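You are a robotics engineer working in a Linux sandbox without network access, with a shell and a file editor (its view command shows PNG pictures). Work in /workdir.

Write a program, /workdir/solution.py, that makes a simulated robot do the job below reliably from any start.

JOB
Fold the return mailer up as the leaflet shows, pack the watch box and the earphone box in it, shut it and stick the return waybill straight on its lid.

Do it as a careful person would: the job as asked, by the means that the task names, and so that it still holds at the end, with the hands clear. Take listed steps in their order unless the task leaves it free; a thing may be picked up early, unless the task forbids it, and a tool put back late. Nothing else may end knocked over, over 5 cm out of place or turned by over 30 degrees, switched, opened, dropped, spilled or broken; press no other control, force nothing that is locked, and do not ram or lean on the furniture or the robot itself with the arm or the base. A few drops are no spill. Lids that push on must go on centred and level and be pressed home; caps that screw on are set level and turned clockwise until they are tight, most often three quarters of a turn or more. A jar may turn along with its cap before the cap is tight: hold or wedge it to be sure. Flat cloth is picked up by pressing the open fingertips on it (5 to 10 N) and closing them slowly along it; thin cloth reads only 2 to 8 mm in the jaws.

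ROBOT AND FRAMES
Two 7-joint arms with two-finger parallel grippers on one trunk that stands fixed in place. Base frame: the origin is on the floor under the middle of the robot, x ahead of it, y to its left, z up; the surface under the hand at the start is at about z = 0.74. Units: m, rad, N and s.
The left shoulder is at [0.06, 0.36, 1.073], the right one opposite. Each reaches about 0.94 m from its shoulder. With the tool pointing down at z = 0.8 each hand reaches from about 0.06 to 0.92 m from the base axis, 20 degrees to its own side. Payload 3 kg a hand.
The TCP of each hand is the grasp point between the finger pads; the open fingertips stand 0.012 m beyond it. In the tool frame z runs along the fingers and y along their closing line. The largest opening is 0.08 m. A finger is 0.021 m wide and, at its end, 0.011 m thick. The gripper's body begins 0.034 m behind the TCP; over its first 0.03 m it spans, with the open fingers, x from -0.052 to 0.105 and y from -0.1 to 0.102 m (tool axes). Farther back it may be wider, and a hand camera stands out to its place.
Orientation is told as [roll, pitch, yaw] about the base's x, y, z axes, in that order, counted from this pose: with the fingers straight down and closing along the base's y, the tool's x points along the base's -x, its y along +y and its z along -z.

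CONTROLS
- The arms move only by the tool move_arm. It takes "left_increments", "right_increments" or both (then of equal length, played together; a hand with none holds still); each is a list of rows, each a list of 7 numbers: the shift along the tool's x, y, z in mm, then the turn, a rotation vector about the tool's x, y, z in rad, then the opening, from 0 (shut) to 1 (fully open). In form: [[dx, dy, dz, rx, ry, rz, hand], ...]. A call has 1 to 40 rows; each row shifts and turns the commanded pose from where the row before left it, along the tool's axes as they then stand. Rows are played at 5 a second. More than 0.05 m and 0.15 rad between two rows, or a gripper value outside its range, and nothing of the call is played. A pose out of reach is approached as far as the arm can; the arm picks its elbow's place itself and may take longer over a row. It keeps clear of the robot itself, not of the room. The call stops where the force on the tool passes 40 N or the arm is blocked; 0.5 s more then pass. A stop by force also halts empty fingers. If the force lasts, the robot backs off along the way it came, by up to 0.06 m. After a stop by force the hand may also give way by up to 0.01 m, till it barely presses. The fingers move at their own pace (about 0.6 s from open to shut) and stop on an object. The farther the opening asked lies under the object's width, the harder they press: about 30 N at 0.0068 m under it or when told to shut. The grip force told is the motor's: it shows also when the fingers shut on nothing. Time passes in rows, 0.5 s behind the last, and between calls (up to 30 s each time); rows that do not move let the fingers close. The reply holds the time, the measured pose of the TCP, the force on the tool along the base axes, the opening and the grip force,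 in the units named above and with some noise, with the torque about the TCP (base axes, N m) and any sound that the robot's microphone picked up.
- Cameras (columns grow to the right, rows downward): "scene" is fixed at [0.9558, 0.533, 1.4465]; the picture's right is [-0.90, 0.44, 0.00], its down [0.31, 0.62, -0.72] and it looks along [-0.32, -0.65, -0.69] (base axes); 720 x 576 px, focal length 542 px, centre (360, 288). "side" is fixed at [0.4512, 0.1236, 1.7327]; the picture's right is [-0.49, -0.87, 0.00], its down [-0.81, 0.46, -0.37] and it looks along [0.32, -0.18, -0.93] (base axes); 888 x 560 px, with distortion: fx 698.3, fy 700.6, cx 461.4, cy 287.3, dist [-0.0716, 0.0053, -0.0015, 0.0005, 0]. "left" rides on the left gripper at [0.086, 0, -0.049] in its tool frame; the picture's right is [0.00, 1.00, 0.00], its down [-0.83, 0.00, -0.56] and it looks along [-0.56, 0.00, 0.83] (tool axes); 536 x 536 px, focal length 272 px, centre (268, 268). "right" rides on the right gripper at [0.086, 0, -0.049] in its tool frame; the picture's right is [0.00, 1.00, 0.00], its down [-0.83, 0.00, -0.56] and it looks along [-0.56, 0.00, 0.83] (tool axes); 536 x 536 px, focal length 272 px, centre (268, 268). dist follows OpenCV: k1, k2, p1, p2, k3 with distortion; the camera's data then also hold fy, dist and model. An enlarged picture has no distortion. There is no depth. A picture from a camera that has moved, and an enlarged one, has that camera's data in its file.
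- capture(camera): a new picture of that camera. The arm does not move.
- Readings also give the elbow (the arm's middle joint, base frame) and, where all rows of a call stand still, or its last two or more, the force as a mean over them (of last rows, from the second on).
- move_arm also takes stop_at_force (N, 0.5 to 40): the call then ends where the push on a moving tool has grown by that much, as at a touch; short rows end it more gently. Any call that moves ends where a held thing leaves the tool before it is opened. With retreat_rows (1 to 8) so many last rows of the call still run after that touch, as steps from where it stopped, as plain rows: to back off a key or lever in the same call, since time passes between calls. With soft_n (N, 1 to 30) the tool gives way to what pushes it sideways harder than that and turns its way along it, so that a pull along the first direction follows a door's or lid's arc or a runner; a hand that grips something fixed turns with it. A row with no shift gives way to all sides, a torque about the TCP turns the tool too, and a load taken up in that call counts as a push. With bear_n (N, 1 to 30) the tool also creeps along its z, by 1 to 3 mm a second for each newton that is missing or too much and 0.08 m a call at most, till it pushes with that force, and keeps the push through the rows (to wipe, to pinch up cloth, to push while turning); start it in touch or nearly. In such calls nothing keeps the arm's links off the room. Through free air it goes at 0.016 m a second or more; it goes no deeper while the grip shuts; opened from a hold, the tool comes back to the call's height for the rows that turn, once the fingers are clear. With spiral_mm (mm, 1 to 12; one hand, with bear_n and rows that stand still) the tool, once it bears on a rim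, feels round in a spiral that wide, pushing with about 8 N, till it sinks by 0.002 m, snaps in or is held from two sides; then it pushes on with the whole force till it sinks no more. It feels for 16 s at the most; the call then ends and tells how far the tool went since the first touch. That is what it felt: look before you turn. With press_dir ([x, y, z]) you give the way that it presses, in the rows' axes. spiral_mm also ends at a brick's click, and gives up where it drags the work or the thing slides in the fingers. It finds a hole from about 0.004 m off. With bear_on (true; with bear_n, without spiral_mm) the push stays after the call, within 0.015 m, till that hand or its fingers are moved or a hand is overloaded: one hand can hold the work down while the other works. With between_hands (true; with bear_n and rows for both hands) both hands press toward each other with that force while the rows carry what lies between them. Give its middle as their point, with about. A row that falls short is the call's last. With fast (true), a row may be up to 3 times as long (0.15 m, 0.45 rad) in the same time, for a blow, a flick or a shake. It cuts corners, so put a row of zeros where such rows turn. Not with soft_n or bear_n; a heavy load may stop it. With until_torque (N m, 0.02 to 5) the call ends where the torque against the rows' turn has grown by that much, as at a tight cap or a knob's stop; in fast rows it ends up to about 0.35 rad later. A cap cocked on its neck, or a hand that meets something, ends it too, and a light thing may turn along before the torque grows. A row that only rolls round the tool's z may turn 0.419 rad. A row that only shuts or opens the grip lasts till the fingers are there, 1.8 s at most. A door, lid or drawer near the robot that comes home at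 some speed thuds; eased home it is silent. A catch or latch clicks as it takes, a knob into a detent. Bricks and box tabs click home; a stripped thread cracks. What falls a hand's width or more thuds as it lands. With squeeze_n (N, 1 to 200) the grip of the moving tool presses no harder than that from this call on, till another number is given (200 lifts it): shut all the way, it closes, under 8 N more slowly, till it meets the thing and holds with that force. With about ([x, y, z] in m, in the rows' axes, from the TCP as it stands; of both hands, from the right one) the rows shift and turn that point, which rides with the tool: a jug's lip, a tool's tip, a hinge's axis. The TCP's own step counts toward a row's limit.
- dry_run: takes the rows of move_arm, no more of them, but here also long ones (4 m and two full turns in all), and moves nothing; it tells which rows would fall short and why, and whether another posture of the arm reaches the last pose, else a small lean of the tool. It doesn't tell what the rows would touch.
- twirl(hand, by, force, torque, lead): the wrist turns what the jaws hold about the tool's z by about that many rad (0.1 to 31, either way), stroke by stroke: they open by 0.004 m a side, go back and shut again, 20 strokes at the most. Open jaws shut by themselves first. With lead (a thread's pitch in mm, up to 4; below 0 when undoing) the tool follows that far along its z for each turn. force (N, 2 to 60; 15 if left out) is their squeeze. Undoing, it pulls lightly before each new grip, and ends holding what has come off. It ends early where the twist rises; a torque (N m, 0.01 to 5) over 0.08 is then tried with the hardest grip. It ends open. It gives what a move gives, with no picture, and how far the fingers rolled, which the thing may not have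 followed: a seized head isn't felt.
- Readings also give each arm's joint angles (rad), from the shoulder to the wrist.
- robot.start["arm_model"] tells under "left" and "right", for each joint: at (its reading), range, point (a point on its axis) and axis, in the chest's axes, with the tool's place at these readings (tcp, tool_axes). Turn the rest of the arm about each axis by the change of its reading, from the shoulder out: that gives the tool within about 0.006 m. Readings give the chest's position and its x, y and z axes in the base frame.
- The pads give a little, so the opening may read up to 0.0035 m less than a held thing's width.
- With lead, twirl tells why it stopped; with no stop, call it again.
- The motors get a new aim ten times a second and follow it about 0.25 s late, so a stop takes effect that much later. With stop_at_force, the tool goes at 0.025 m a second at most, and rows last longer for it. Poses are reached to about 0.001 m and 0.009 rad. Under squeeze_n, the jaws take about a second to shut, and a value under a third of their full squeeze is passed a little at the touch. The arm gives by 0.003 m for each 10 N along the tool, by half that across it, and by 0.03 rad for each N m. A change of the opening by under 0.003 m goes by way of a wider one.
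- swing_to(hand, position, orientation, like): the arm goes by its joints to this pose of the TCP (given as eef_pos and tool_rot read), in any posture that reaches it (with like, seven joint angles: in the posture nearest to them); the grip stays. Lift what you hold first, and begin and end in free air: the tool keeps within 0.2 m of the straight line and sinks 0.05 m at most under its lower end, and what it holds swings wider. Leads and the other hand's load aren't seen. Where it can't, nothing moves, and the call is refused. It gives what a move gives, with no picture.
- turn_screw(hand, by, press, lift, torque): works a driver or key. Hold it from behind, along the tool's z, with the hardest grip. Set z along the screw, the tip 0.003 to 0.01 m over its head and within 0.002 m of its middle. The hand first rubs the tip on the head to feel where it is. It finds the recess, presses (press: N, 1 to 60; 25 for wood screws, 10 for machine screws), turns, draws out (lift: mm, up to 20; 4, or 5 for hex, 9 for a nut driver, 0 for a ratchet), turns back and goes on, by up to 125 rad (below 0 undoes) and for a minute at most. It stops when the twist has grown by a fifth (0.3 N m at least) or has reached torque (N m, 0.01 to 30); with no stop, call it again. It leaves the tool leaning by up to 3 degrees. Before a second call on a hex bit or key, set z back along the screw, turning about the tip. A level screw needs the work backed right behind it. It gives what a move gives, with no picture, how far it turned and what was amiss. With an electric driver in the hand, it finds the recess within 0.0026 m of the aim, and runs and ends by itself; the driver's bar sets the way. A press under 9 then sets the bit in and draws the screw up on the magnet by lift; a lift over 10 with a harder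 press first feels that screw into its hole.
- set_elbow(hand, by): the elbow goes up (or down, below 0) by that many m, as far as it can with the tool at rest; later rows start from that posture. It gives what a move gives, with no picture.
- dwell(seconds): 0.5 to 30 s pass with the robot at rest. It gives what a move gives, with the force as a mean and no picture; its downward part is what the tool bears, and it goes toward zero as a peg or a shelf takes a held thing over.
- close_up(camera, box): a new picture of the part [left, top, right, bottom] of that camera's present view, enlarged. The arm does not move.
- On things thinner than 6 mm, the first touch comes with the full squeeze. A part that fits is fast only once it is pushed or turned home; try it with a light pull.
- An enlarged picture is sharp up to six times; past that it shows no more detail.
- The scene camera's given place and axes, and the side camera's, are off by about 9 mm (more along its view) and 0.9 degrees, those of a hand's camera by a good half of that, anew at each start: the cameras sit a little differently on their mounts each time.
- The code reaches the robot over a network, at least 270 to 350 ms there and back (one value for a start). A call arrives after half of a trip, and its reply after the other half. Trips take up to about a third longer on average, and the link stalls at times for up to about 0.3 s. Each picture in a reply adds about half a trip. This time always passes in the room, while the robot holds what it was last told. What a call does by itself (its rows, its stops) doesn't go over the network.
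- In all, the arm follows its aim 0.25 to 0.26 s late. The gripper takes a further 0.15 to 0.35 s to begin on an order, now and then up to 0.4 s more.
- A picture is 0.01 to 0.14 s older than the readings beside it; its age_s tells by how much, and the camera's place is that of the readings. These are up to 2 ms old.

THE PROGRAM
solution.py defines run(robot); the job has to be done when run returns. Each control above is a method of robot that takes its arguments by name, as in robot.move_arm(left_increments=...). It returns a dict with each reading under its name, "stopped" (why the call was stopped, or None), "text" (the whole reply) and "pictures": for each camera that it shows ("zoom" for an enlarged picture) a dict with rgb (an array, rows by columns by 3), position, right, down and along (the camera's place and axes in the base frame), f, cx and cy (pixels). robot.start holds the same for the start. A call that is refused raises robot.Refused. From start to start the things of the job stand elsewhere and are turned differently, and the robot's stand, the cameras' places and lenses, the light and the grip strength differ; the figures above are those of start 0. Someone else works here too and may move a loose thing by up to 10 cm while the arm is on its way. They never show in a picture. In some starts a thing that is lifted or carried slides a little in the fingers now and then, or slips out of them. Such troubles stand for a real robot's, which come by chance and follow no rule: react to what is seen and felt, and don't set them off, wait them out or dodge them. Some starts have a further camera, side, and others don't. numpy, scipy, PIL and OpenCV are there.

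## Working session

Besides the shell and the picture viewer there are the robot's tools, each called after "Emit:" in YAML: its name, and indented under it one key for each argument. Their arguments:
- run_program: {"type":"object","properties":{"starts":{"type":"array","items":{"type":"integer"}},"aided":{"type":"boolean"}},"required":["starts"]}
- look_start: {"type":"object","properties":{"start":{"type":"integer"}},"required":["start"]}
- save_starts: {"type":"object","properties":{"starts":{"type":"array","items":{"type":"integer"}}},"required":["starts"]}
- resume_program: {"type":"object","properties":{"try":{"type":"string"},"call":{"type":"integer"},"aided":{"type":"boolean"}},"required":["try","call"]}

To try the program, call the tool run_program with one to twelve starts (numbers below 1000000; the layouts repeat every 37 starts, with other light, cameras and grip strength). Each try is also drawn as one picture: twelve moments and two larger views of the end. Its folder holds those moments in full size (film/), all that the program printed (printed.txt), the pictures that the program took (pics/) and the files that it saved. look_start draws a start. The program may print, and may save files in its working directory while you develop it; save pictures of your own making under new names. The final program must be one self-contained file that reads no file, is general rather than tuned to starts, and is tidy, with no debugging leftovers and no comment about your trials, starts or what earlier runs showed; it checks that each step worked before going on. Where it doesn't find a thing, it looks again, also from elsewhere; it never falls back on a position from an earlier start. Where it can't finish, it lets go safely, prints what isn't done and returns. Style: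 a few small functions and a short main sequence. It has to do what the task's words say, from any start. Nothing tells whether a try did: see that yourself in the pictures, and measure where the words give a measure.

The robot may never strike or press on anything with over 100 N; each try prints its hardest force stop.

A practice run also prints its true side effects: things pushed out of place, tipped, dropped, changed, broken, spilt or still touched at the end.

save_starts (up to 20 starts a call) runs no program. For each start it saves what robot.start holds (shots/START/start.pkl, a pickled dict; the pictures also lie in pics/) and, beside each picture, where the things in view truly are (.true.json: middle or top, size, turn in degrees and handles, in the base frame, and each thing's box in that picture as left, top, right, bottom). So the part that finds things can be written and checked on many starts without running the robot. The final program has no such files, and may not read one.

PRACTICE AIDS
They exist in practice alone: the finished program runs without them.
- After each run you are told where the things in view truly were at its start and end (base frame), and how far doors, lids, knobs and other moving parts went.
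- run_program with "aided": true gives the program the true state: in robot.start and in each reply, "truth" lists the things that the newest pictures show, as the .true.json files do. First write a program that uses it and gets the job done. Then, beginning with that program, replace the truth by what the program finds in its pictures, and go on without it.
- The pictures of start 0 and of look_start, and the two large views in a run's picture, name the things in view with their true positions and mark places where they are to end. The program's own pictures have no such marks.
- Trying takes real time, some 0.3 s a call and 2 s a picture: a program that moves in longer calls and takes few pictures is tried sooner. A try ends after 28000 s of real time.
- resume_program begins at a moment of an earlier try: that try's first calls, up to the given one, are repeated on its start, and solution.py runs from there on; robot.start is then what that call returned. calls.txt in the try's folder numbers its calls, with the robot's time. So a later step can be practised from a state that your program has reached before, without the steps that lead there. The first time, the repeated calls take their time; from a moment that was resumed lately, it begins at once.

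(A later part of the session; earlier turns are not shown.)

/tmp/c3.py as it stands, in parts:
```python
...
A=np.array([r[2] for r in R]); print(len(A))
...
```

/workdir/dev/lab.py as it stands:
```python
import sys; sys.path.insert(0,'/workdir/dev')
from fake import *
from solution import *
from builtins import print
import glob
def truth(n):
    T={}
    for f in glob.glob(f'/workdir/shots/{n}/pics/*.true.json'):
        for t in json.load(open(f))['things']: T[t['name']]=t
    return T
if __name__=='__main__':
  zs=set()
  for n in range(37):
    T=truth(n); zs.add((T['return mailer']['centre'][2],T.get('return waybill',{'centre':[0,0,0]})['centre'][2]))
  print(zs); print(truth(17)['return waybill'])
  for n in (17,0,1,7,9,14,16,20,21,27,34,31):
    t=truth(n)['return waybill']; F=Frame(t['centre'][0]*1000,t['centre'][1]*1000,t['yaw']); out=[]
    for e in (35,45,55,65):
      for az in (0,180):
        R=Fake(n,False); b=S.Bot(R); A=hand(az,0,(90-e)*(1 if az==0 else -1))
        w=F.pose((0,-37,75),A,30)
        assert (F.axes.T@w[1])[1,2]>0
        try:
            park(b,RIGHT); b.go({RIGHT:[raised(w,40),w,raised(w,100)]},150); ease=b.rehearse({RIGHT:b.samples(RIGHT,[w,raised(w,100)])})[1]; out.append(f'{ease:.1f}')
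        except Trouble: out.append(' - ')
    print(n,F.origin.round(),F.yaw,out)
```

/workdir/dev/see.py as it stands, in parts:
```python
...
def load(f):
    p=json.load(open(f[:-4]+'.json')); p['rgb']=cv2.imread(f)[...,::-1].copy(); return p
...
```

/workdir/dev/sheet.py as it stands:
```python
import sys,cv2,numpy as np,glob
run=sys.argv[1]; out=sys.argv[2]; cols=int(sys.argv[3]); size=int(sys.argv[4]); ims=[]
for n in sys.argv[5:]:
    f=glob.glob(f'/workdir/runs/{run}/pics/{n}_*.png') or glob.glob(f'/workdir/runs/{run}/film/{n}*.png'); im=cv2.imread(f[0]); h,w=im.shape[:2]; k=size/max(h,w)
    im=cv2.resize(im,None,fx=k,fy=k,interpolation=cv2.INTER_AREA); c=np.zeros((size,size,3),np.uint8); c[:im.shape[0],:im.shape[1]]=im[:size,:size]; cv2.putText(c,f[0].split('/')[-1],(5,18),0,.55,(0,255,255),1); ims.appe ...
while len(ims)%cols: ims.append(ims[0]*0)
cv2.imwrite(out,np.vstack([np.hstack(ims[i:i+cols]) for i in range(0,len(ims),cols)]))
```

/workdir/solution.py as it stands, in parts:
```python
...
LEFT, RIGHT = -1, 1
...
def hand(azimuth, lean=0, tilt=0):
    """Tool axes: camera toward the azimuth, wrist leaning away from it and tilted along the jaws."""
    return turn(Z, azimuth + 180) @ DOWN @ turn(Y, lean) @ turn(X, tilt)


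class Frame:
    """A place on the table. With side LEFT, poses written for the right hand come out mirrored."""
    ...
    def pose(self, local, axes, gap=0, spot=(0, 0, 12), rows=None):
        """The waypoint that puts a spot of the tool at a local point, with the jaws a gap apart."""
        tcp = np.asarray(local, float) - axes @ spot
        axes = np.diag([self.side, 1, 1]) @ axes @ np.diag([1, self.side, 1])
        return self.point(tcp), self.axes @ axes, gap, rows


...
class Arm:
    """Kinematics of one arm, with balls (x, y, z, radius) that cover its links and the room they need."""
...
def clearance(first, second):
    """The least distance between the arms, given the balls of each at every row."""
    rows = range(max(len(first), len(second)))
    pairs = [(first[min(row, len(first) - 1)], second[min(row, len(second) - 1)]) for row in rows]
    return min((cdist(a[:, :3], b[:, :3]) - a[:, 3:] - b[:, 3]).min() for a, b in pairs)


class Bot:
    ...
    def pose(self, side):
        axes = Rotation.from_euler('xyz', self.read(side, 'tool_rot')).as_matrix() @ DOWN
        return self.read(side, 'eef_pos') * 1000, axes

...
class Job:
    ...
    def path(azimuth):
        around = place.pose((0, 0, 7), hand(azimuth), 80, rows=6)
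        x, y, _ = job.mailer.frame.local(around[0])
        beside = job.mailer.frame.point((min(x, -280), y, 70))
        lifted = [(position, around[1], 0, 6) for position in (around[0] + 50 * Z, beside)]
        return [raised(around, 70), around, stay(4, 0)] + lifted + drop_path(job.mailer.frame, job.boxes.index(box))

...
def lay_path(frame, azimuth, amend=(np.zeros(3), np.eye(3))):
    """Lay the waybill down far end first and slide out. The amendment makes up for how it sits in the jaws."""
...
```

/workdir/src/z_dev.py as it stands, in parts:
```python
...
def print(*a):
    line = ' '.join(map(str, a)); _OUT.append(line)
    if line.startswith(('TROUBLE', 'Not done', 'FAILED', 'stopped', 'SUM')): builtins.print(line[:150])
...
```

View /tmp/s.png

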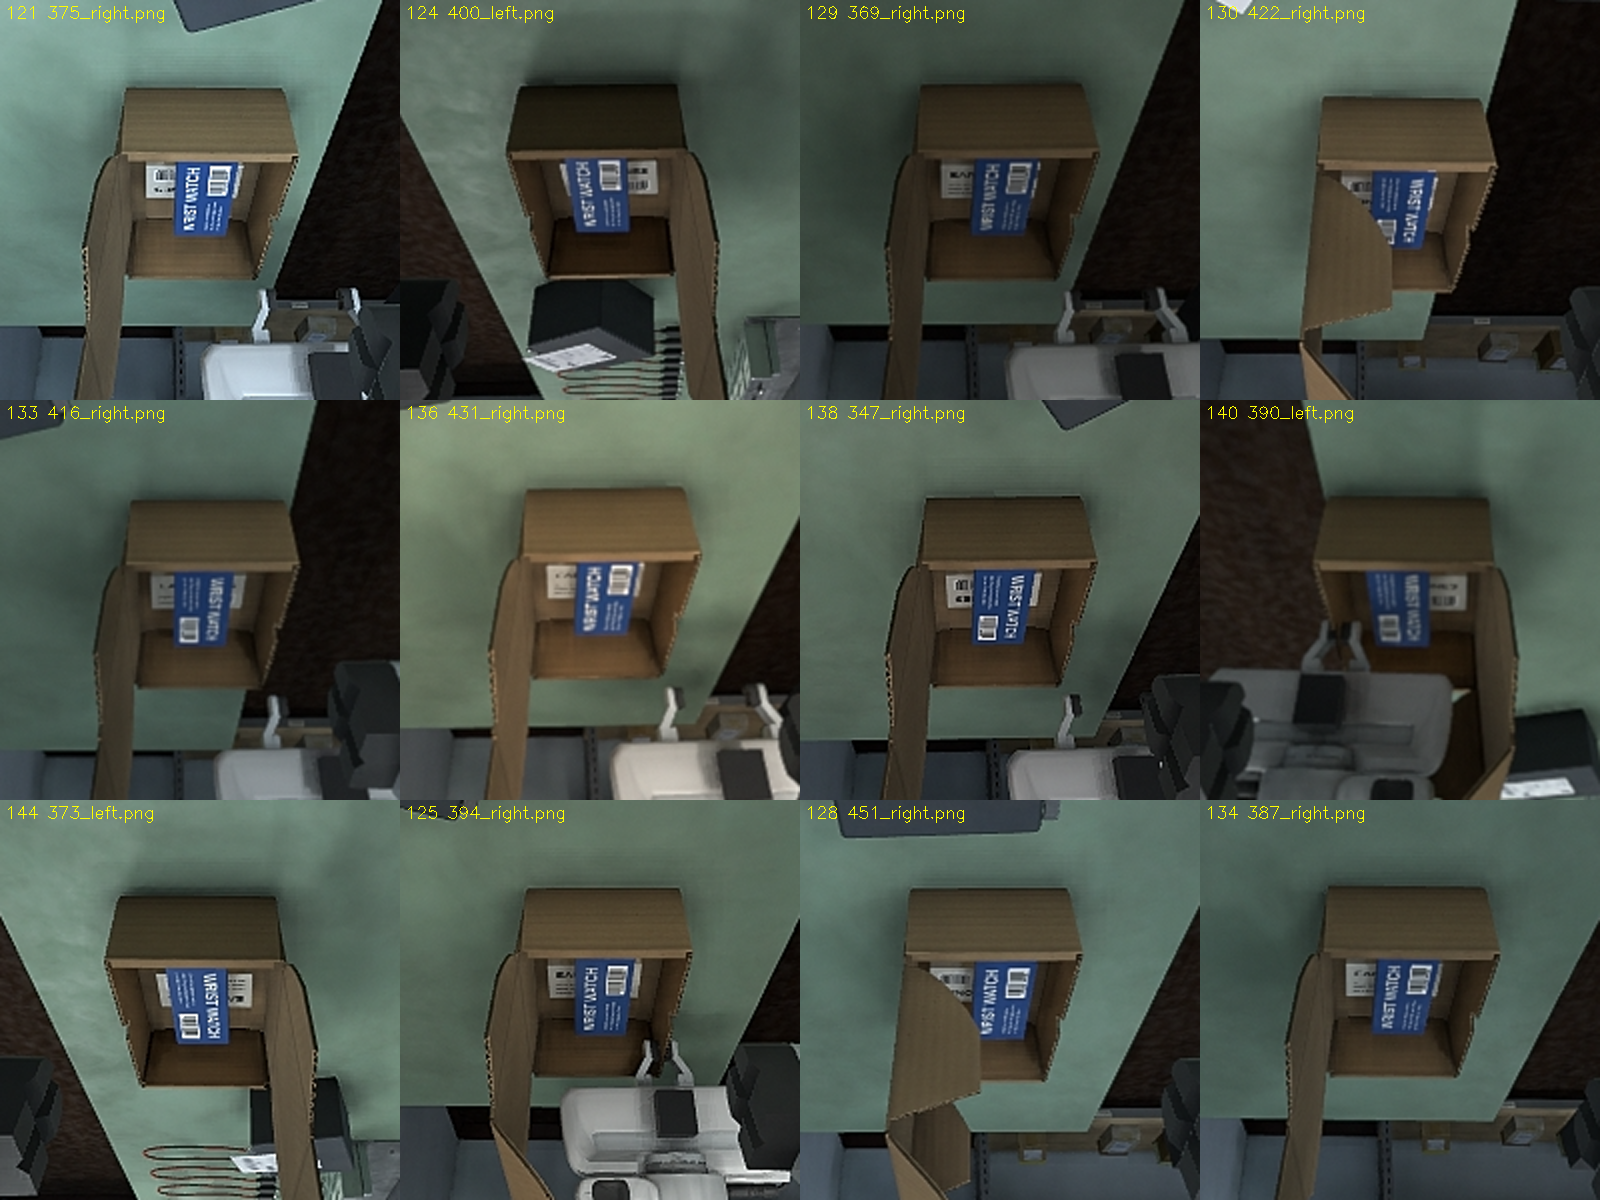

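```bash
cd /workdir && sed -n '405,470p' runs/072_start138/calls.txt | awk '{printf "%s:%s:%s  ", $1,$2,$4}'; echo; ls runs/072_start138/pics | grep png | tail -44 | tr '\n' ' '; cat runs/072_start138/printed.txt; cat dev/probe_head.py; cat /tmp/p1.py; cat mk
```

```text
405:1031.8:capture  406:1032.3:capture  407:1032.8:capture  408:1033.2:capture  409:1034.9:move_arm  410:1035.2:capture  411:1035.8:capture  412:1036.2:capture  413:1036.7:capture  414:1042.4:move_arm  415:1042.8:capture  416:1043.3:capture  417:1043.8:capture  418:1044.2:capture  419:1051.1:move_arm  420:1055.8:move_arm  421:1060.4:move_arm  422:1066.2:move_arm  423:1068.5:move_arm  424:1075.3:move_arm  425:1075.6:capture  426:1076.0:capture  427:1076.5:capture  428:1077.0:capture  429:1082.3:move_arm  430:1082.6:capture  431:1083.1:capture  432:1083.6:capture  433:1084.0:capture  434:1086.3:move_arm  435:1089.9:move_arm  436:1092.9:move_arm  437:1093.2:capture  438:1094.1:capture  439:1094.5:capture  440:1095.0:capture  441:1101.2:move_arm  442:1101.5:capture  443:1102.0:capture  444:1102.5:capture  445:1103.0:capture  446:1105.3:move_arm  447:1109.1:move_arm  448:1112.1:move_arm  449:1112.4:capture  450:1112.9:capture  451:1113.4:capture  452:1113.8:capture  453:1118.5:move_arm  454:1118.9:capture  455:1119.3:capture  456:1119.8:capture  457:1120.3:capture  458:1122.7:move_arm  459:1126.2:move_arm  460:1129.1:move_arm  461:1129.4:capture  462:1129.8:capture  463:1130.3:capture  464:1130.8:capture  465:1135.6:move_arm  466:1135.9:capture  467:1136.4:capture  468:1136.9:capture  469:1137.3:capture  470:1141.1:move_arm  
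438_scene.png 439_right.png 440_left.png 441_side.png 443_scene.png 444_right.png 445_left.png 446_side.png 448_scene.png 449_right.png 450_left.png 451_side.png 458_scene.png 459_right.png 460_left.png 461_side.png 463_scene.png 464_right.png 465_left.png 466_side.png 470_scene.png 471_right.png 472_left.png 473_side.png 475_scene.png 476_right.png 477_left.png 478_side.png 482_scene.png 483_right.png 484_left.png 485_side.png 487_scene.png 488_right.png 489_left.png 490_side.png 494_scene.png 495_right.png 496_left.png 497_side.png 499_scene.png 500_right.png 501_left.png 502_side.png pressing the waybill on: stopped in row 4 (right hand): the force on the tool passed its limit at 40 N (the readings are from after the stop); the commanded pose is now the measured one
pressing the waybill on: stopped in row 4 (right hand): the force on the tool passed its limit at 40 N (the readings are from after the stop); the commanded pose is now the measured one
pressing the waybill on: stopped in row 5 (right hand): the force on the tool passed its limit at 40 N (the readings are from after the stop); the commanded pose is now the measured one
pressing the waybill on: stopped in row 10 (right hand): the force on the tool passed its limit at 41 N (the readings are from after the stop); the commanded pose is now the measured one
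Not done: pressing the waybill on
def setup(robot):
    robot.start.setdefault('arm_model', MODEL); bot = Bot(robot); bot.gap = {LEFT: 0, RIGHT: 0}
    bot.aim[LEFT] = (bot.aim[LEFT][0] - (0, 0, 2.3), bot.aim[LEFT][1])
    def shot(tag, cams=('right', 'scene')):
        for cam in cams:
            r = robot.capture(camera=cam)
            for t in r.get('truth') or []:
                if t['name'] in ('return waybill', 'return mailer'): TRUTH[t['name']] = t
        builtins.print(tag, [(t['centre'], t['yaw'], t['tilt']) for n, t in sorted(TRUTH.items())], *[f'{bot.pose(s)[0] - (0, 0, 740)} {bot.force(s)}' for s in NAME])
    return bot, shot
def run(robot):
    bot, shot = setup(robot); lay = lay_path(Frame(499, -85, -90.5), 180); d = bot.aim[RIGHT][0] - (0, 0, 1) - lay[-6][0]; builtins.print('offset', d)
    path = [(p + d, None, gap, rows) for p, _, gap, rows in lay[-4:]]
    bot.escape(RIGHT, path)
    shot('out')
    bot.escape(LEFT, [straight(bot.aim[LEFT][0] + up * Z + left * Y, 4) for up, left in ((20, 0), (100, 100))])
    shot('up')
#!/usr/bin/env python3
"""mk [final=1] [cheat=1] [stop='name'] [troubles=6] [resume=run:call]"""
import sys,glob,pickle,base64,subprocess,re
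o=dict(a.split('=',1) for a in sys.argv[1:]); W='/workdir/'
s=''.join(open(f).read() for f in sorted(glob.glob(W+'src/[a-y]_*.py'))+[W+'src/m.py'])
if 'final' in o:
    s=s.replace('DEV_START(job, list(steps(job)))','list(steps(job))').replace('DEV_STEP(job, todo[0][0]) and ','')
    s=re.sub(r'(?m)^ *(NOTE|LAB|REPORT|DEV_[A-Z]+)\(.*\n','',s)
    assert not re.search('NOTE|LAB\\b|REPORT|DEV_',s)
else:
    s+=open(W+'src/z_dev.py').read()
    r='None'
    if 'resume' in o:
        run,n=o['resume'].split(':'); st=pickle.load(open(glob.glob(W+f'runs/{run}/dev.pkl')[0],'rb'))['states'][int(n)]; st['n']=int(n); print('resume at',st['step'])
        r=f"pickle.loads(base64.b64decode({base64.b64encode(pickle.dumps(st))!r}))"
    s+=f"CHEAT, STOP_AT, MAX_TROUBLES, RESUME = {int(o.get('cheat',0))}, {o.get('stop')!r}, {int(o.get('troubles',99))}, {r}\n_run, run = run, dev_run\n"
    if 'probe' in o: s+=open(o['probe']).read()
open(W+'solution.py','w').write(s); subprocess.run([sys.executable,'-c','import solution'],cwd=W)
```

```bash
cd /workdir && python3 dev/sheet.py 072_start138 /tmp/s.png 4 460 448 449 450 451 458 459 460 461 463 464 465 466
```

```text
(no output)
```

View /tmp/s.png

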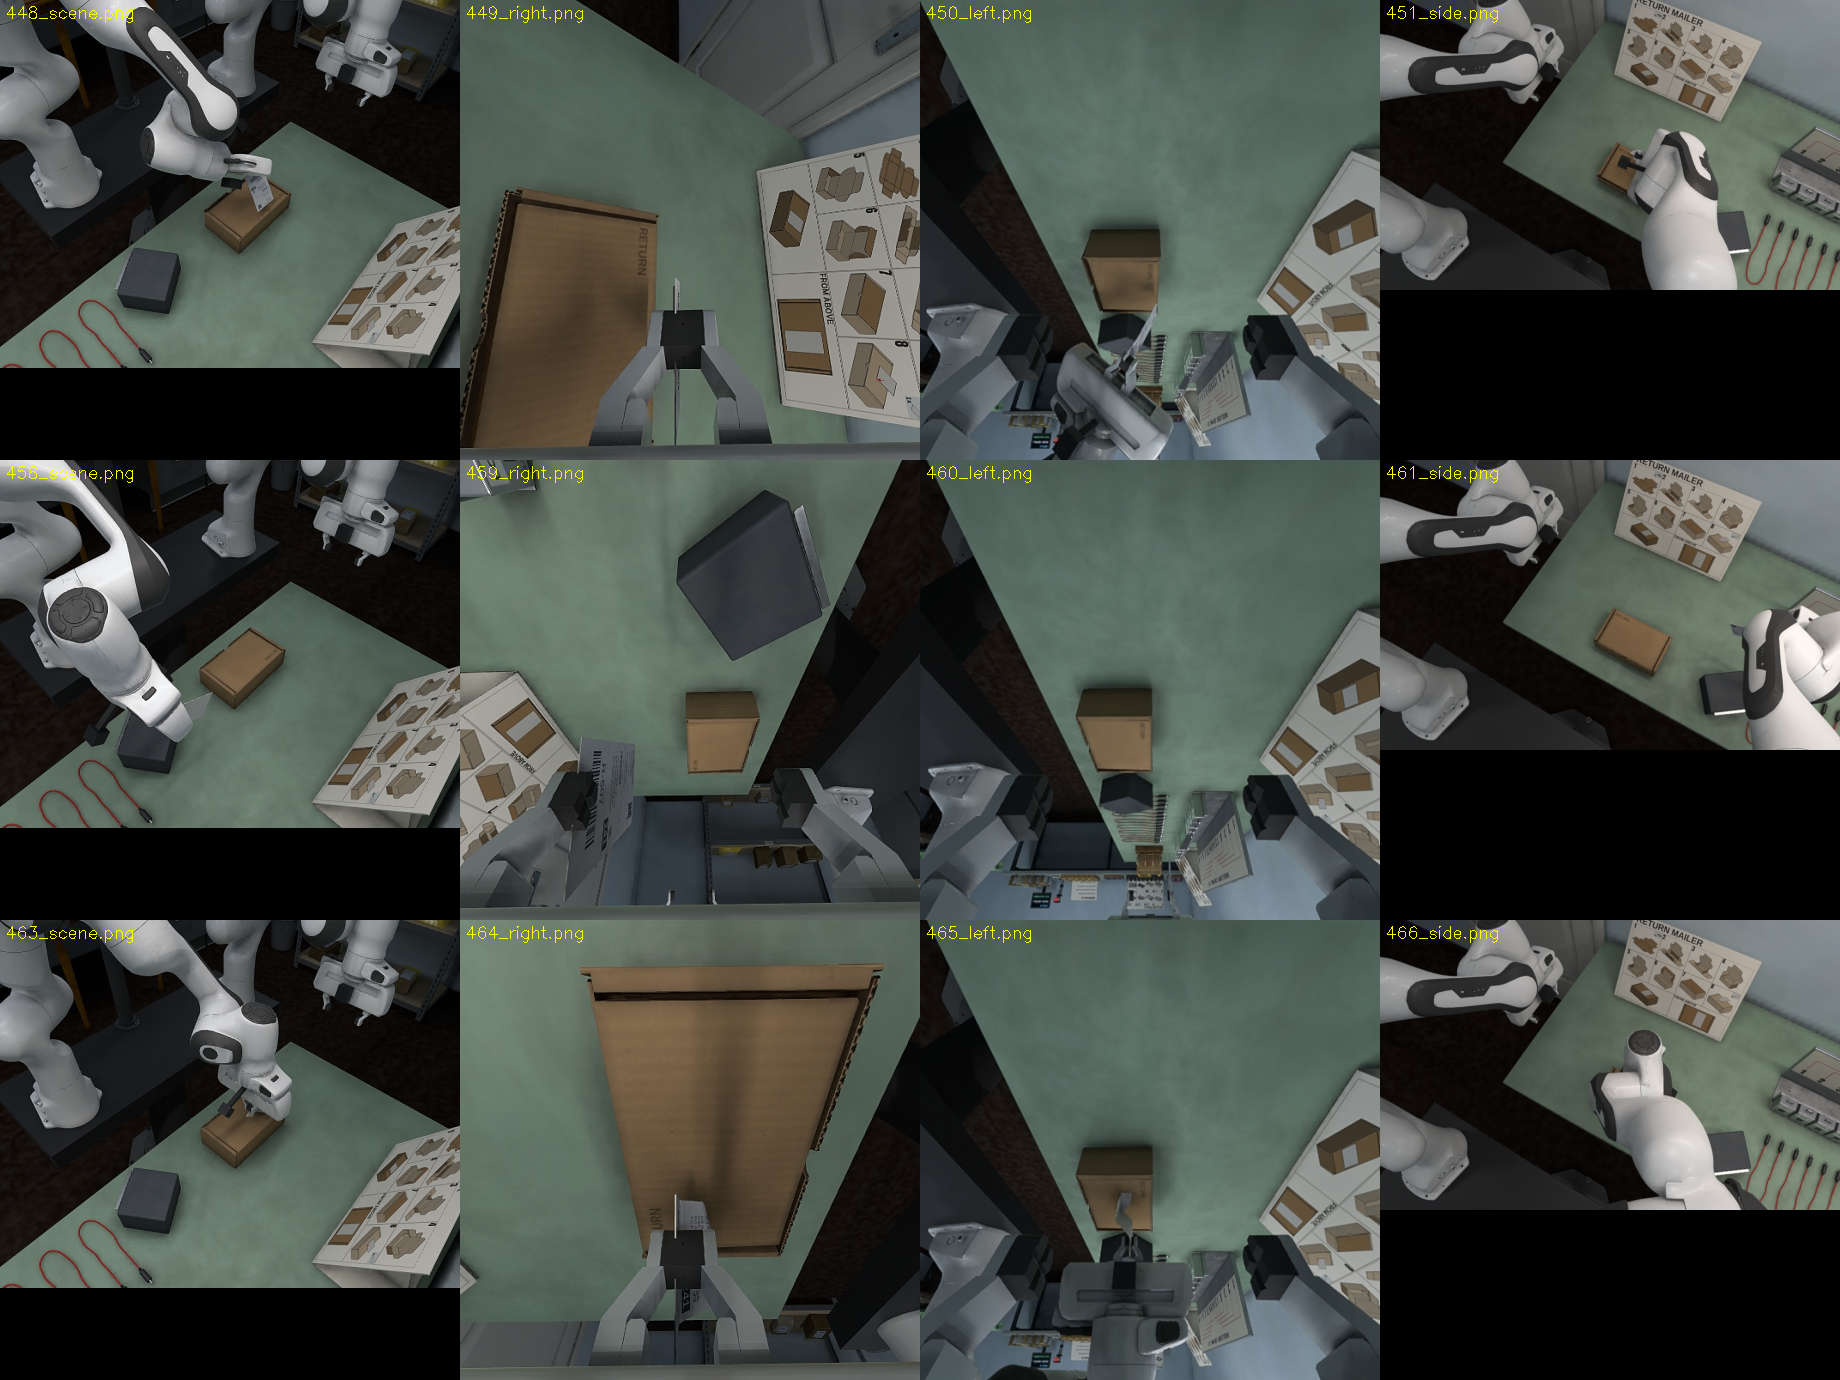

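```bash
cd /workdir && for r in runs/07[345]*; do echo == $r; cat $r/printed.txt | cut -c1-250; tail -12 $r/solution.py | cut -c1-220; done
```

```text
== runs/073_start138
pinned [('return mailer', [0.506, -0.087, 0.741], -90.0, 0), ('return waybill', [0.507, -0.085, 0.821], -91.0, 13)] [(array([538.4, -66.4,  80.9]), array([-0.3, -0.5,  8.5]), 0.0), (array([466.5, -81.7,  91.3]), array([-2.1,  0.3,  7.4]), 0.2)]
(0, 0, 0) [('return mailer', [0.506, -0.087, 0.741], -90.0, 0), ('return waybill', [0.505, -0.085, 0.819], -92.0, 17)] [(array([538.5, -66.4,  80.9]), array([-0.4, -0. ,  9.2]), 0.0), (array([466.2, -82.2,  92. ]), array([-0.5,  0.6,  0.9]), 14.0)]
(-8, 0, 3) [('return mailer', [0.506, -0.087, 0.741], -90.0, 0), ('return waybill', [0.504, -0.085, 0.816], -92.0, 13)] [(array([538.5, -66.4,  80.9]), array([-0.8, -0.1,  9.3]), 0.0), (array([459. , -82. ,  92.2]), array([ 0.1, -0.1,  1.1]), 14.0)]
(-20, 0, 3.3) [('return mailer', [0.506, -0.087, 0.741], -90.0, 0), ('return waybill', [0.503, -0.085, 0.811], -92.0, 7)] [(array([538.5, -66.4,  80.9]), array([-0.2, -0.6,  8.8]), 0.0), (array([447. , -81.7,  92.8]), array([ 0.6,  1.3, -0.2]), 14.0)
(-32, 0, 3.6) [('return mailer', [0.506, -0.087, 0.741], -90.0, 0), ('return waybill', [0.502, -0.086, 0.805], -92.0, 2)] [(array([538.5, -66.4,  80.9]), array([-0.3, -0.8,  8.5]), 0.0), (array([434.3, -81.3,  92.6]), array([-0.1,  0. ,  0.2]), 14.0)
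(-45, 0, 4) [('return mailer', [0.506, -0.087, 0.741], -90.0, 0), ('return waybill', [0.502, -0.086, 0.804], -92.0, 1)] [(array([538.5, -66.4,  80.9]), array([-0.7,  1. ,  9.4]), 0.0), (array([421.2, -81.6,  93.7]), array([0.5, 0.1, 0.4]), 14.0)]
(-70, 0, 79) [('return mailer', [0.506, -0.087, 0.741], -90.0, 0), ('return waybill', [0.502, -0.086, 0.804], -92.0, 1)] [(array([538.6, -66.4,  80.9]), array([-0.5, -0.4,  7.8]), 0.0), (array([396.6, -83.5, 168.7]), array([0.3, 0.4, 0. ]), 24.0)]
    def shot(tag):
        lab = None
        for cam in ('right', 'left', 'scene', 'side'):
            r = robot.capture(camera=cam)
            for t in r.get('truth') or []:
                if t['name'] in ('return waybill', 'return mailer'): TRUTH[t['name']] = t
        builtins.print(tag, [(n, t['centre'], t['yaw'], t['tilt']) for n, t in TRUTH.items()], [(bot.pose(s)[0] - (0, 0, 740), bot.force(s), bot.width(s)) for s in NAME])
        robot.close_up(camera='scene', box=[350, 210, 500, 330])
    shot('pinned')
    p = bot.aim[RIGHT][0]; bot.gap[RIGHT] = 0
    for d, gap, rows in (((0, 0, 0), 14, 4), ((-8, 0, 3), 14, 3), ((-20, 0, 3.3), 14, 3), ((-32, 0, 3.6), 14, 3), ((-45, 0, 4), 14, 4), ((-70, 0, 79), 24, 5)):
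        bot.escape(RIGHT, [(p + d, None, gap, rows)]); shot(str(d))
== runs/074_start138
out [([0.506, -0.087, 0.741], -90.0, 0), ([0.502, -0.086, 0.805], -92.0, 1)] [538.4 -66.4  80.9] [-0.1  0.5 10.5] [395.9 -83.  165.7] [-0.4  0.1 -0.1]
up [([0.506, -0.087, 0.741], -90.0, 0), ([0.502, -0.086, 0.804], -92.0, 2)] [536.2  32.5 177. ] [ 0.2  0.4 -0.4] [396.3 -82.9 165.5] [-0.4  0.4 -0.5]
        for cam in cams:
            r = robot.capture(camera=cam)
            for t in r.get('truth') or []:
                if t['name'] in ('return waybill', 'return mailer'): TRUTH[t['name']] = t
        builtins.print(tag, [(t['centre'], t['yaw'], t['tilt']) for n, t in sorted(TRUTH.items())], *[f'{bot.pose(s)[0] - (0, 0, 740)} {bot.force(s)}' for s in NAME])
    return bot, shot
def run(robot):
    bot, shot = setup(robot); p = bot.aim[RIGHT][0] - (0, 0, 1)
    bot.escape(RIGHT, [(p + d, None, gap, rows) for d, gap, rows in (((0, 0, 0), 14, 4), ((-8, 0, 3), 14, 3), ((-45, 0, 4), 14, 10), ((-70, 0, 79), 24, 5))])
    shot('out')
    bot.escape(LEFT, [straight(bot.aim[LEFT][0] + up * Z + left * Y, 4) for up, left in ((20, 0), (100, 100))])
    shot('up')
== runs/075_start138
offset [ 1.9  1.5 -1.2]
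out [([0.507, -0.087, 0.741], -89.0, 0), ([0.502, -0.085, 0.805], -91.0, 1)] [538.5 -66.4  80.9] [0.  0.2 9.8] [404.3 -83.1 174.1] [-0.4  0.1 -0.1]
up [([0.507, -0.087, 0.741], -89.0, 0), ([0.502, -0.085, 0.804], -91.0, 2)] [536.2  32.6 177.2] [ 0.1  0.2 -0.4] [404.6 -83.  174. ] [-0.3  0.4 -0.5]
            r = robot.capture(camera=cam)
            for t in r.get('truth') or []:
                if t['name'] in ('return waybill', 'return mailer'): TRUTH[t['name']] = t
        builtins.print(tag, [(t['centre'], t['yaw'], t['tilt']) for n, t in sorted(TRUTH.items())], *[f'{bot.pose(s)[0] - (0, 0, 740)} {bot.force(s)}' for s in NAME])
    return bot, shot
def run(robot):
    bot, shot = setup(robot); lay = lay_path(Frame(499, -85, -90.5), 180); d = bot.aim[RIGHT][0] - (0, 0, 1) - lay[-6][0]; builtins.print('offset', d)
    path = [(p + d, None, gap, rows) for p, _, gap, rows in lay[-4:]]
    bot.escape(RIGHT, path)
    shot('out')
    bot.escape(LEFT, [straight(bot.aim[LEFT][0] + up * Z + left * Y, 4) for up, left in ((20, 0), (100, 100))])
    shot('up')
```

```bash
cd /workdir && cat dev/off.py; cat dev/sub.py; cat dev/d.py | head -80; ls runs | tail -60 | tr '\n' ' '
```

```text
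# offline vision on the pictures of a final-build run
import sys,glob,json,cv2,numpy as np; sys.path.insert(0,'/workdir')
import solution as S
from builtins import print
def pic(f):
    d=json.load(open(f[:-3]+'json')); d['rgb']=cv2.imread(f)[...,::-1].copy(); return d
class Off:
    def __init__(s,run):
        s.files=sorted(glob.glob(f'/workdir/runs/{run}/pics/*.png'),key=lambda f:int(f.split('/')[-1].split('_')[0])); s.looks=[]
        for f in s.files:
            n,c=f.split('/')[-1][:-4].split('_')
            if c=='scene': s.looks.append((int(n),{}))
            if s.looks: s.looks[-1][1][c]=f
        e=s.e=S.Eyes.__new__(S.Eyes); first=s.looks[0][1]
        e.tables={c:S.table_colour(pic(f)['rgb']) for c,f in first.items()}; e.mounts={c:np.zeros(6) for c in first}
        s.m=S.Mailer('mailer',('card','table')); k=int(s.looks[0][0]==0)
        L=[s.views(s.looks[i][0]) for i in (k,k+1)]; e.views=L[1]
        s.m.state=S.Match(L[0]+L[1],s.m).search((560,0),(240,330),np.arange(-180,180,10),15)
        S._track(e,s.m); e.calibrate(L,s.m)
    def views(s,n):
        return [S.View(c,pic(f),s.e.tables[c],s.e.mounts[c],np.array([[0,0,-1e4,1.]])) for c,f in dict(s.looks)[n].items()]
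    def shut(s,x,y):
        st=dict(x=x,y=y,yaw=-90,front=88,back=90,lid=91,tuck=88)
        for h in (-1,1):
            for k,v in {'outer':90,'top':79,'inner':101,'front ear':90,'back ear':90,'wing':95}.items(): st[k,h]=v; s.m.rigid.add((k,h))
        s.m.state=st
    def fit(s,n):
        s.e.views=s.views(n); S._track(s.e,s.m); return {k:round(float(v),1) for k,v in s.m.state.items() if isinstance(k,str)}
if __name__=='__main__':
    o=Off(sys.argv[1]); print(o.m.state); o.shut(500,-80)
    for n in sys.argv[2:]: print(n,o.fit(int(n)))
def sub(p,*pairs):
    p='/workdir/src/'+p; s=open(p).read()
    for a,b in zip(pairs[::2],pairs[1::2]):
        assert s.count(a)==1,(p,a,s.count(a)); s=s.replace(a,b)
    open(p,'w').write(s)
def cut(p,start,end,new):
    p='/workdir/src/'+p; s=open(p).read(); a=s.index(start); b=s.index(end,a) if end else len(s)
    open(p,'w').write(s[:a]+new+s[b:])
import sys; sys.path.insert(0,'/workdir/dev')
from dry import *
S.Eyes.share=lambda *a:0
def one(n): return dry(n,first=int(sys.argv[1]),last=int(sys.argv[2]),verbose=int(sys.argv[3]))
from multiprocessing import Pool
for r in Pool(2).imap(one,[int(a) for a in sys.argv[4:]] or range(37)): print(r,flush=True)
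065_start17 066_start0 066_start14 066_start17 066_start2 066_start21 066_start9 067_start0 067_start11 067_start14 067_start17 067_start2 067_start20 067_start23 067_start26 067_start35 067_start5 067_start7 067_start9 068_start0 069_start0 070_start0 070_start1 070_start11 070_start12 070_start2 070_start20 070_start21 070_start3 070_start31 070_start34 070_start35 070_start6 071_start15 071_start16 071_start24 071_start28 071_start30 071_start32 071_start36 071_start4 071_start43 071_start71 071_start72 071_start8 072_start121 072_start124 072_start125 072_start128 072_start129 072_start130 072_start133 072_start134 072_start136 072_start138 072_start140 072_start144 073_start138 074_start138 075_start138 
```

```bash
cd /workdir && ./mk >/dev/null; cat dev/dry.py; cat > /tmp/c.py <<'E'
import sys,pickle,numpy as np; sys.path.insert(0,'/workdir')
import solution as S
from solution import *
from builtins import print
st=pickle.load(open('/workdir/shots/27/start.pkl','rb'))
L,R=Arm(st,LEFT),Arm(st,RIGHT)
def hb(pose):
    p,a,g,_=pose; A=Arm
    local=np.vstack([A.HAND,A.FINGERS+np.sign(A.FINGERS)*(0,g/2,0,0)])
    return np.column_stack([p+local[:,:3]@a.T,local[:,3]])
F=Frame(505,-85,-90)
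for az in (0,180):
    lay=lay_path(F,az); print(az,'tcp',F.local(lay[-6][0]).round(), 'z',(F.axes.T@lay[-6][1])[:,2].round(2),'y',(F.axes.T@lay[-6][1])[:,1].round(2))
    for y in (38,30,24,18,10):
        gap=80*(az==0); pin=F.pose((-18,y,61),hand(125,-50),gap,(10,-.56*gap,12))
        print('  ',y,[round(clearance([hb(pin)],[hb(p)])) for p in (lay[-6],lay[-4],lay[-3])])
E
python3 /tmp/c.py
```

```text
# whole job against the fake robot with perfect eyes
import sys,os,io,contextlib; sys.path.insert(0,'/workdir/dev'); os.chdir('/workdir')
from lab import *
D=pickle.load(open('/workdir/dev/layouts.pkl','rb'))
def put(t,p): t.state.update(x=float(p[0]),y=float(p[1]),yaw=float(p[2]))
def track(eyes,thing,folds=()): thing.state.update(folds); return True
S.Eyes.track=track; S.Eyes.moved=lambda e,t:False; S.Eyes.look=lambda e:[]; S.Eyes.__init__=lambda e,b:e.__dict__.update(views=[],mounts={},tables={})
S.LAB=S.DEV_HELD=lambda *a:0; S.packed=lambda *a,**k:False; S.stuck=lambda j:True; S.on_lid=lambda j:S.find(j,j.mailer) and None
class M_:
    def __init__(s,*a): pass
    def fit(s,*a): pass
    def agreement(s): return 1
S.Match=M_; _locked=S.locked
def locked(job,side): job.bot.clicks=1; return _locked(job,side)
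S.locked=locked
def boxdist(t,P,h):
    L=t.frame.local(P[:,:3]); b=np.c_[abs(L[:,:2])-np.array(t.size[:2])/2,L[:,2]-h]
    return np.linalg.norm(b.clip(0),axis=1)+b.max(1).clip(None,0)-P[:,3]
BALL0=BALL+['corner']*4
def dry(n,d=None,first=0,last=99,verbose=0,prep=None):
    d=d or D[n]; R=Fake(n,verbose); job=S.Job(R); job.edge=round((d['es'][3]-35)/50)*50+35; job.left_edge=d['left']
    for t,k in zip([job.mailer,job.waybill]+job.boxes,('mailer','label','ear','watch')): put(t,d[k])
    F=Thing('feeder',0,(120,118,75)); F.put(job.waybill.frame.moved((0,32,0))); out=[]; hits={}; places=[]
    mv=R.move_arm
    def move_arm(**k):
        n0=len(R.log); r=mv(**k); return r
    step=[0]; _b=S.Arm.balls
    def check(name):
        for poses,wh in R.log:
            pass
    S.park(job,VANTAGES[1]); S.park(job); prep and prep(job)
    R.hook=[]
    def move(paths,*a,**k):
        mv0(paths,*a,**k)
        if 'draw_nearer' in where() and 'approach' not in where():
            b=min(job.boxes,key=lambda b:np.linalg.norm(b.frame.origin-paths[-1][2][0])); d=paths[-1][-1][0]-paths[-1][2][0]; b.state['x']+=d[0]; b.state['y']+=d[1]; places.append(f'drag{d[:2].round()}')
    mv0=job.bot.move; job.bot.move=move
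    fw=S.find_way
    def find_way(job,*a,**k):
        w=fw(job,*a,**k); P=np.vstack([p.point(job.mailer.outline()) for p in w[1:]])
        g=[t.distance(P) for t in [F]+[b for b in job.boxes if not b.state.get('z')]]
        places.append(f'({w[-1].x:.0f},{w[-1].y:.0f})'+(str(np.round(g).astype(int).tolist()) if min(g)<4 else '')); return w
    S.find_way=find_way; S.DEV_SLIDE=lambda d,f:places.append('s'+'+-'[d<0]+''.join(f'<{a}{"+-"[b<0]}{"+-"[c<0]}{k:.0f}>' for k,(a,b,c) in f))
    for i,(name,action,chk) in enumerate(S.steps(job)):
        if i<max(first,1) or i>last: continue
        R.balls=[]
        try:
            action(job)
            if 'packing' in name: b=job.boxes['watch' in name]; b.put(job.mailer.frame); b.state['z']=3; S.find(job,job.mailer)
            elif chk: chk(job)
        except Trouble as e: out.append(f'{name}: {e} {where(e)} {LASTR[0]}'); break
        P=np.vstack(R.balls); h=[]; BALL=BALL0
        if 'waybill' not in name and (x:=boxdist(F,P,75)).min()<8: h.append(f'feeder {x.min():.0f} {BALL[x.argmin()%len(BALL)]}')
        for b in job.boxes:
            if not b.state.get('z') and (x:=boxdist(b,P,19)).min()<2: h.append(f'{b.name} {x.min():.0f} {BALL[x.argmin()%len(BALL)]} {P[x.argmin()].round()}')
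        x=(job.edge+485+(P[:,2]-740).clip(0)*.35-P[:,0])*.94-P[:,3]
        if x.min()<8: h.append(f'leaflet {x.min():.0f} {BALL[x.argmin()%len(BALL)]}')
        if h: out.append(f'{name}: '+', '.join(h))
    S.find_way=fw
    return f'{n} E{job.edge} {R.t:.0f}s {np.round(R.worst,2).tolist()} {R.wat if R.worst[0]<.06 else ''} {R.wcl if R.worst[1]<18 else ''} '+' '.join(p for i,p in enumerate(places) if i==0 or p!=places[i-1])+''.join('\n     '+o for o in out)
if __name__=='__main__':
    from multiprocessing import Pool
    ns=[int(a) for a in sys.argv[1:]] or range(37)
    for r in Pool(2).imap(dry,ns): print(r,flush=True)
0 tcp [  2. -34.  91.] z [ 0.8  0.5 -0.5] y [-0.  -0.7 -0.7]
   38 [46, 45, 52]
   30 [40, 39, 46]
   24 [35, 35, 42]
   18 [31, 29, 36]
   10 [26, 21, 28]
180 tcp [ -2. -34.  91.] z [-0.8  0.5 -0.5] y [0.  0.7 0.7]
   38 [53, 48, 56]
   30 [46, 41, 49]
   24 [40, 37, 44]
   18 [35, 32, 40]
   10 [28, 27, 34]
```

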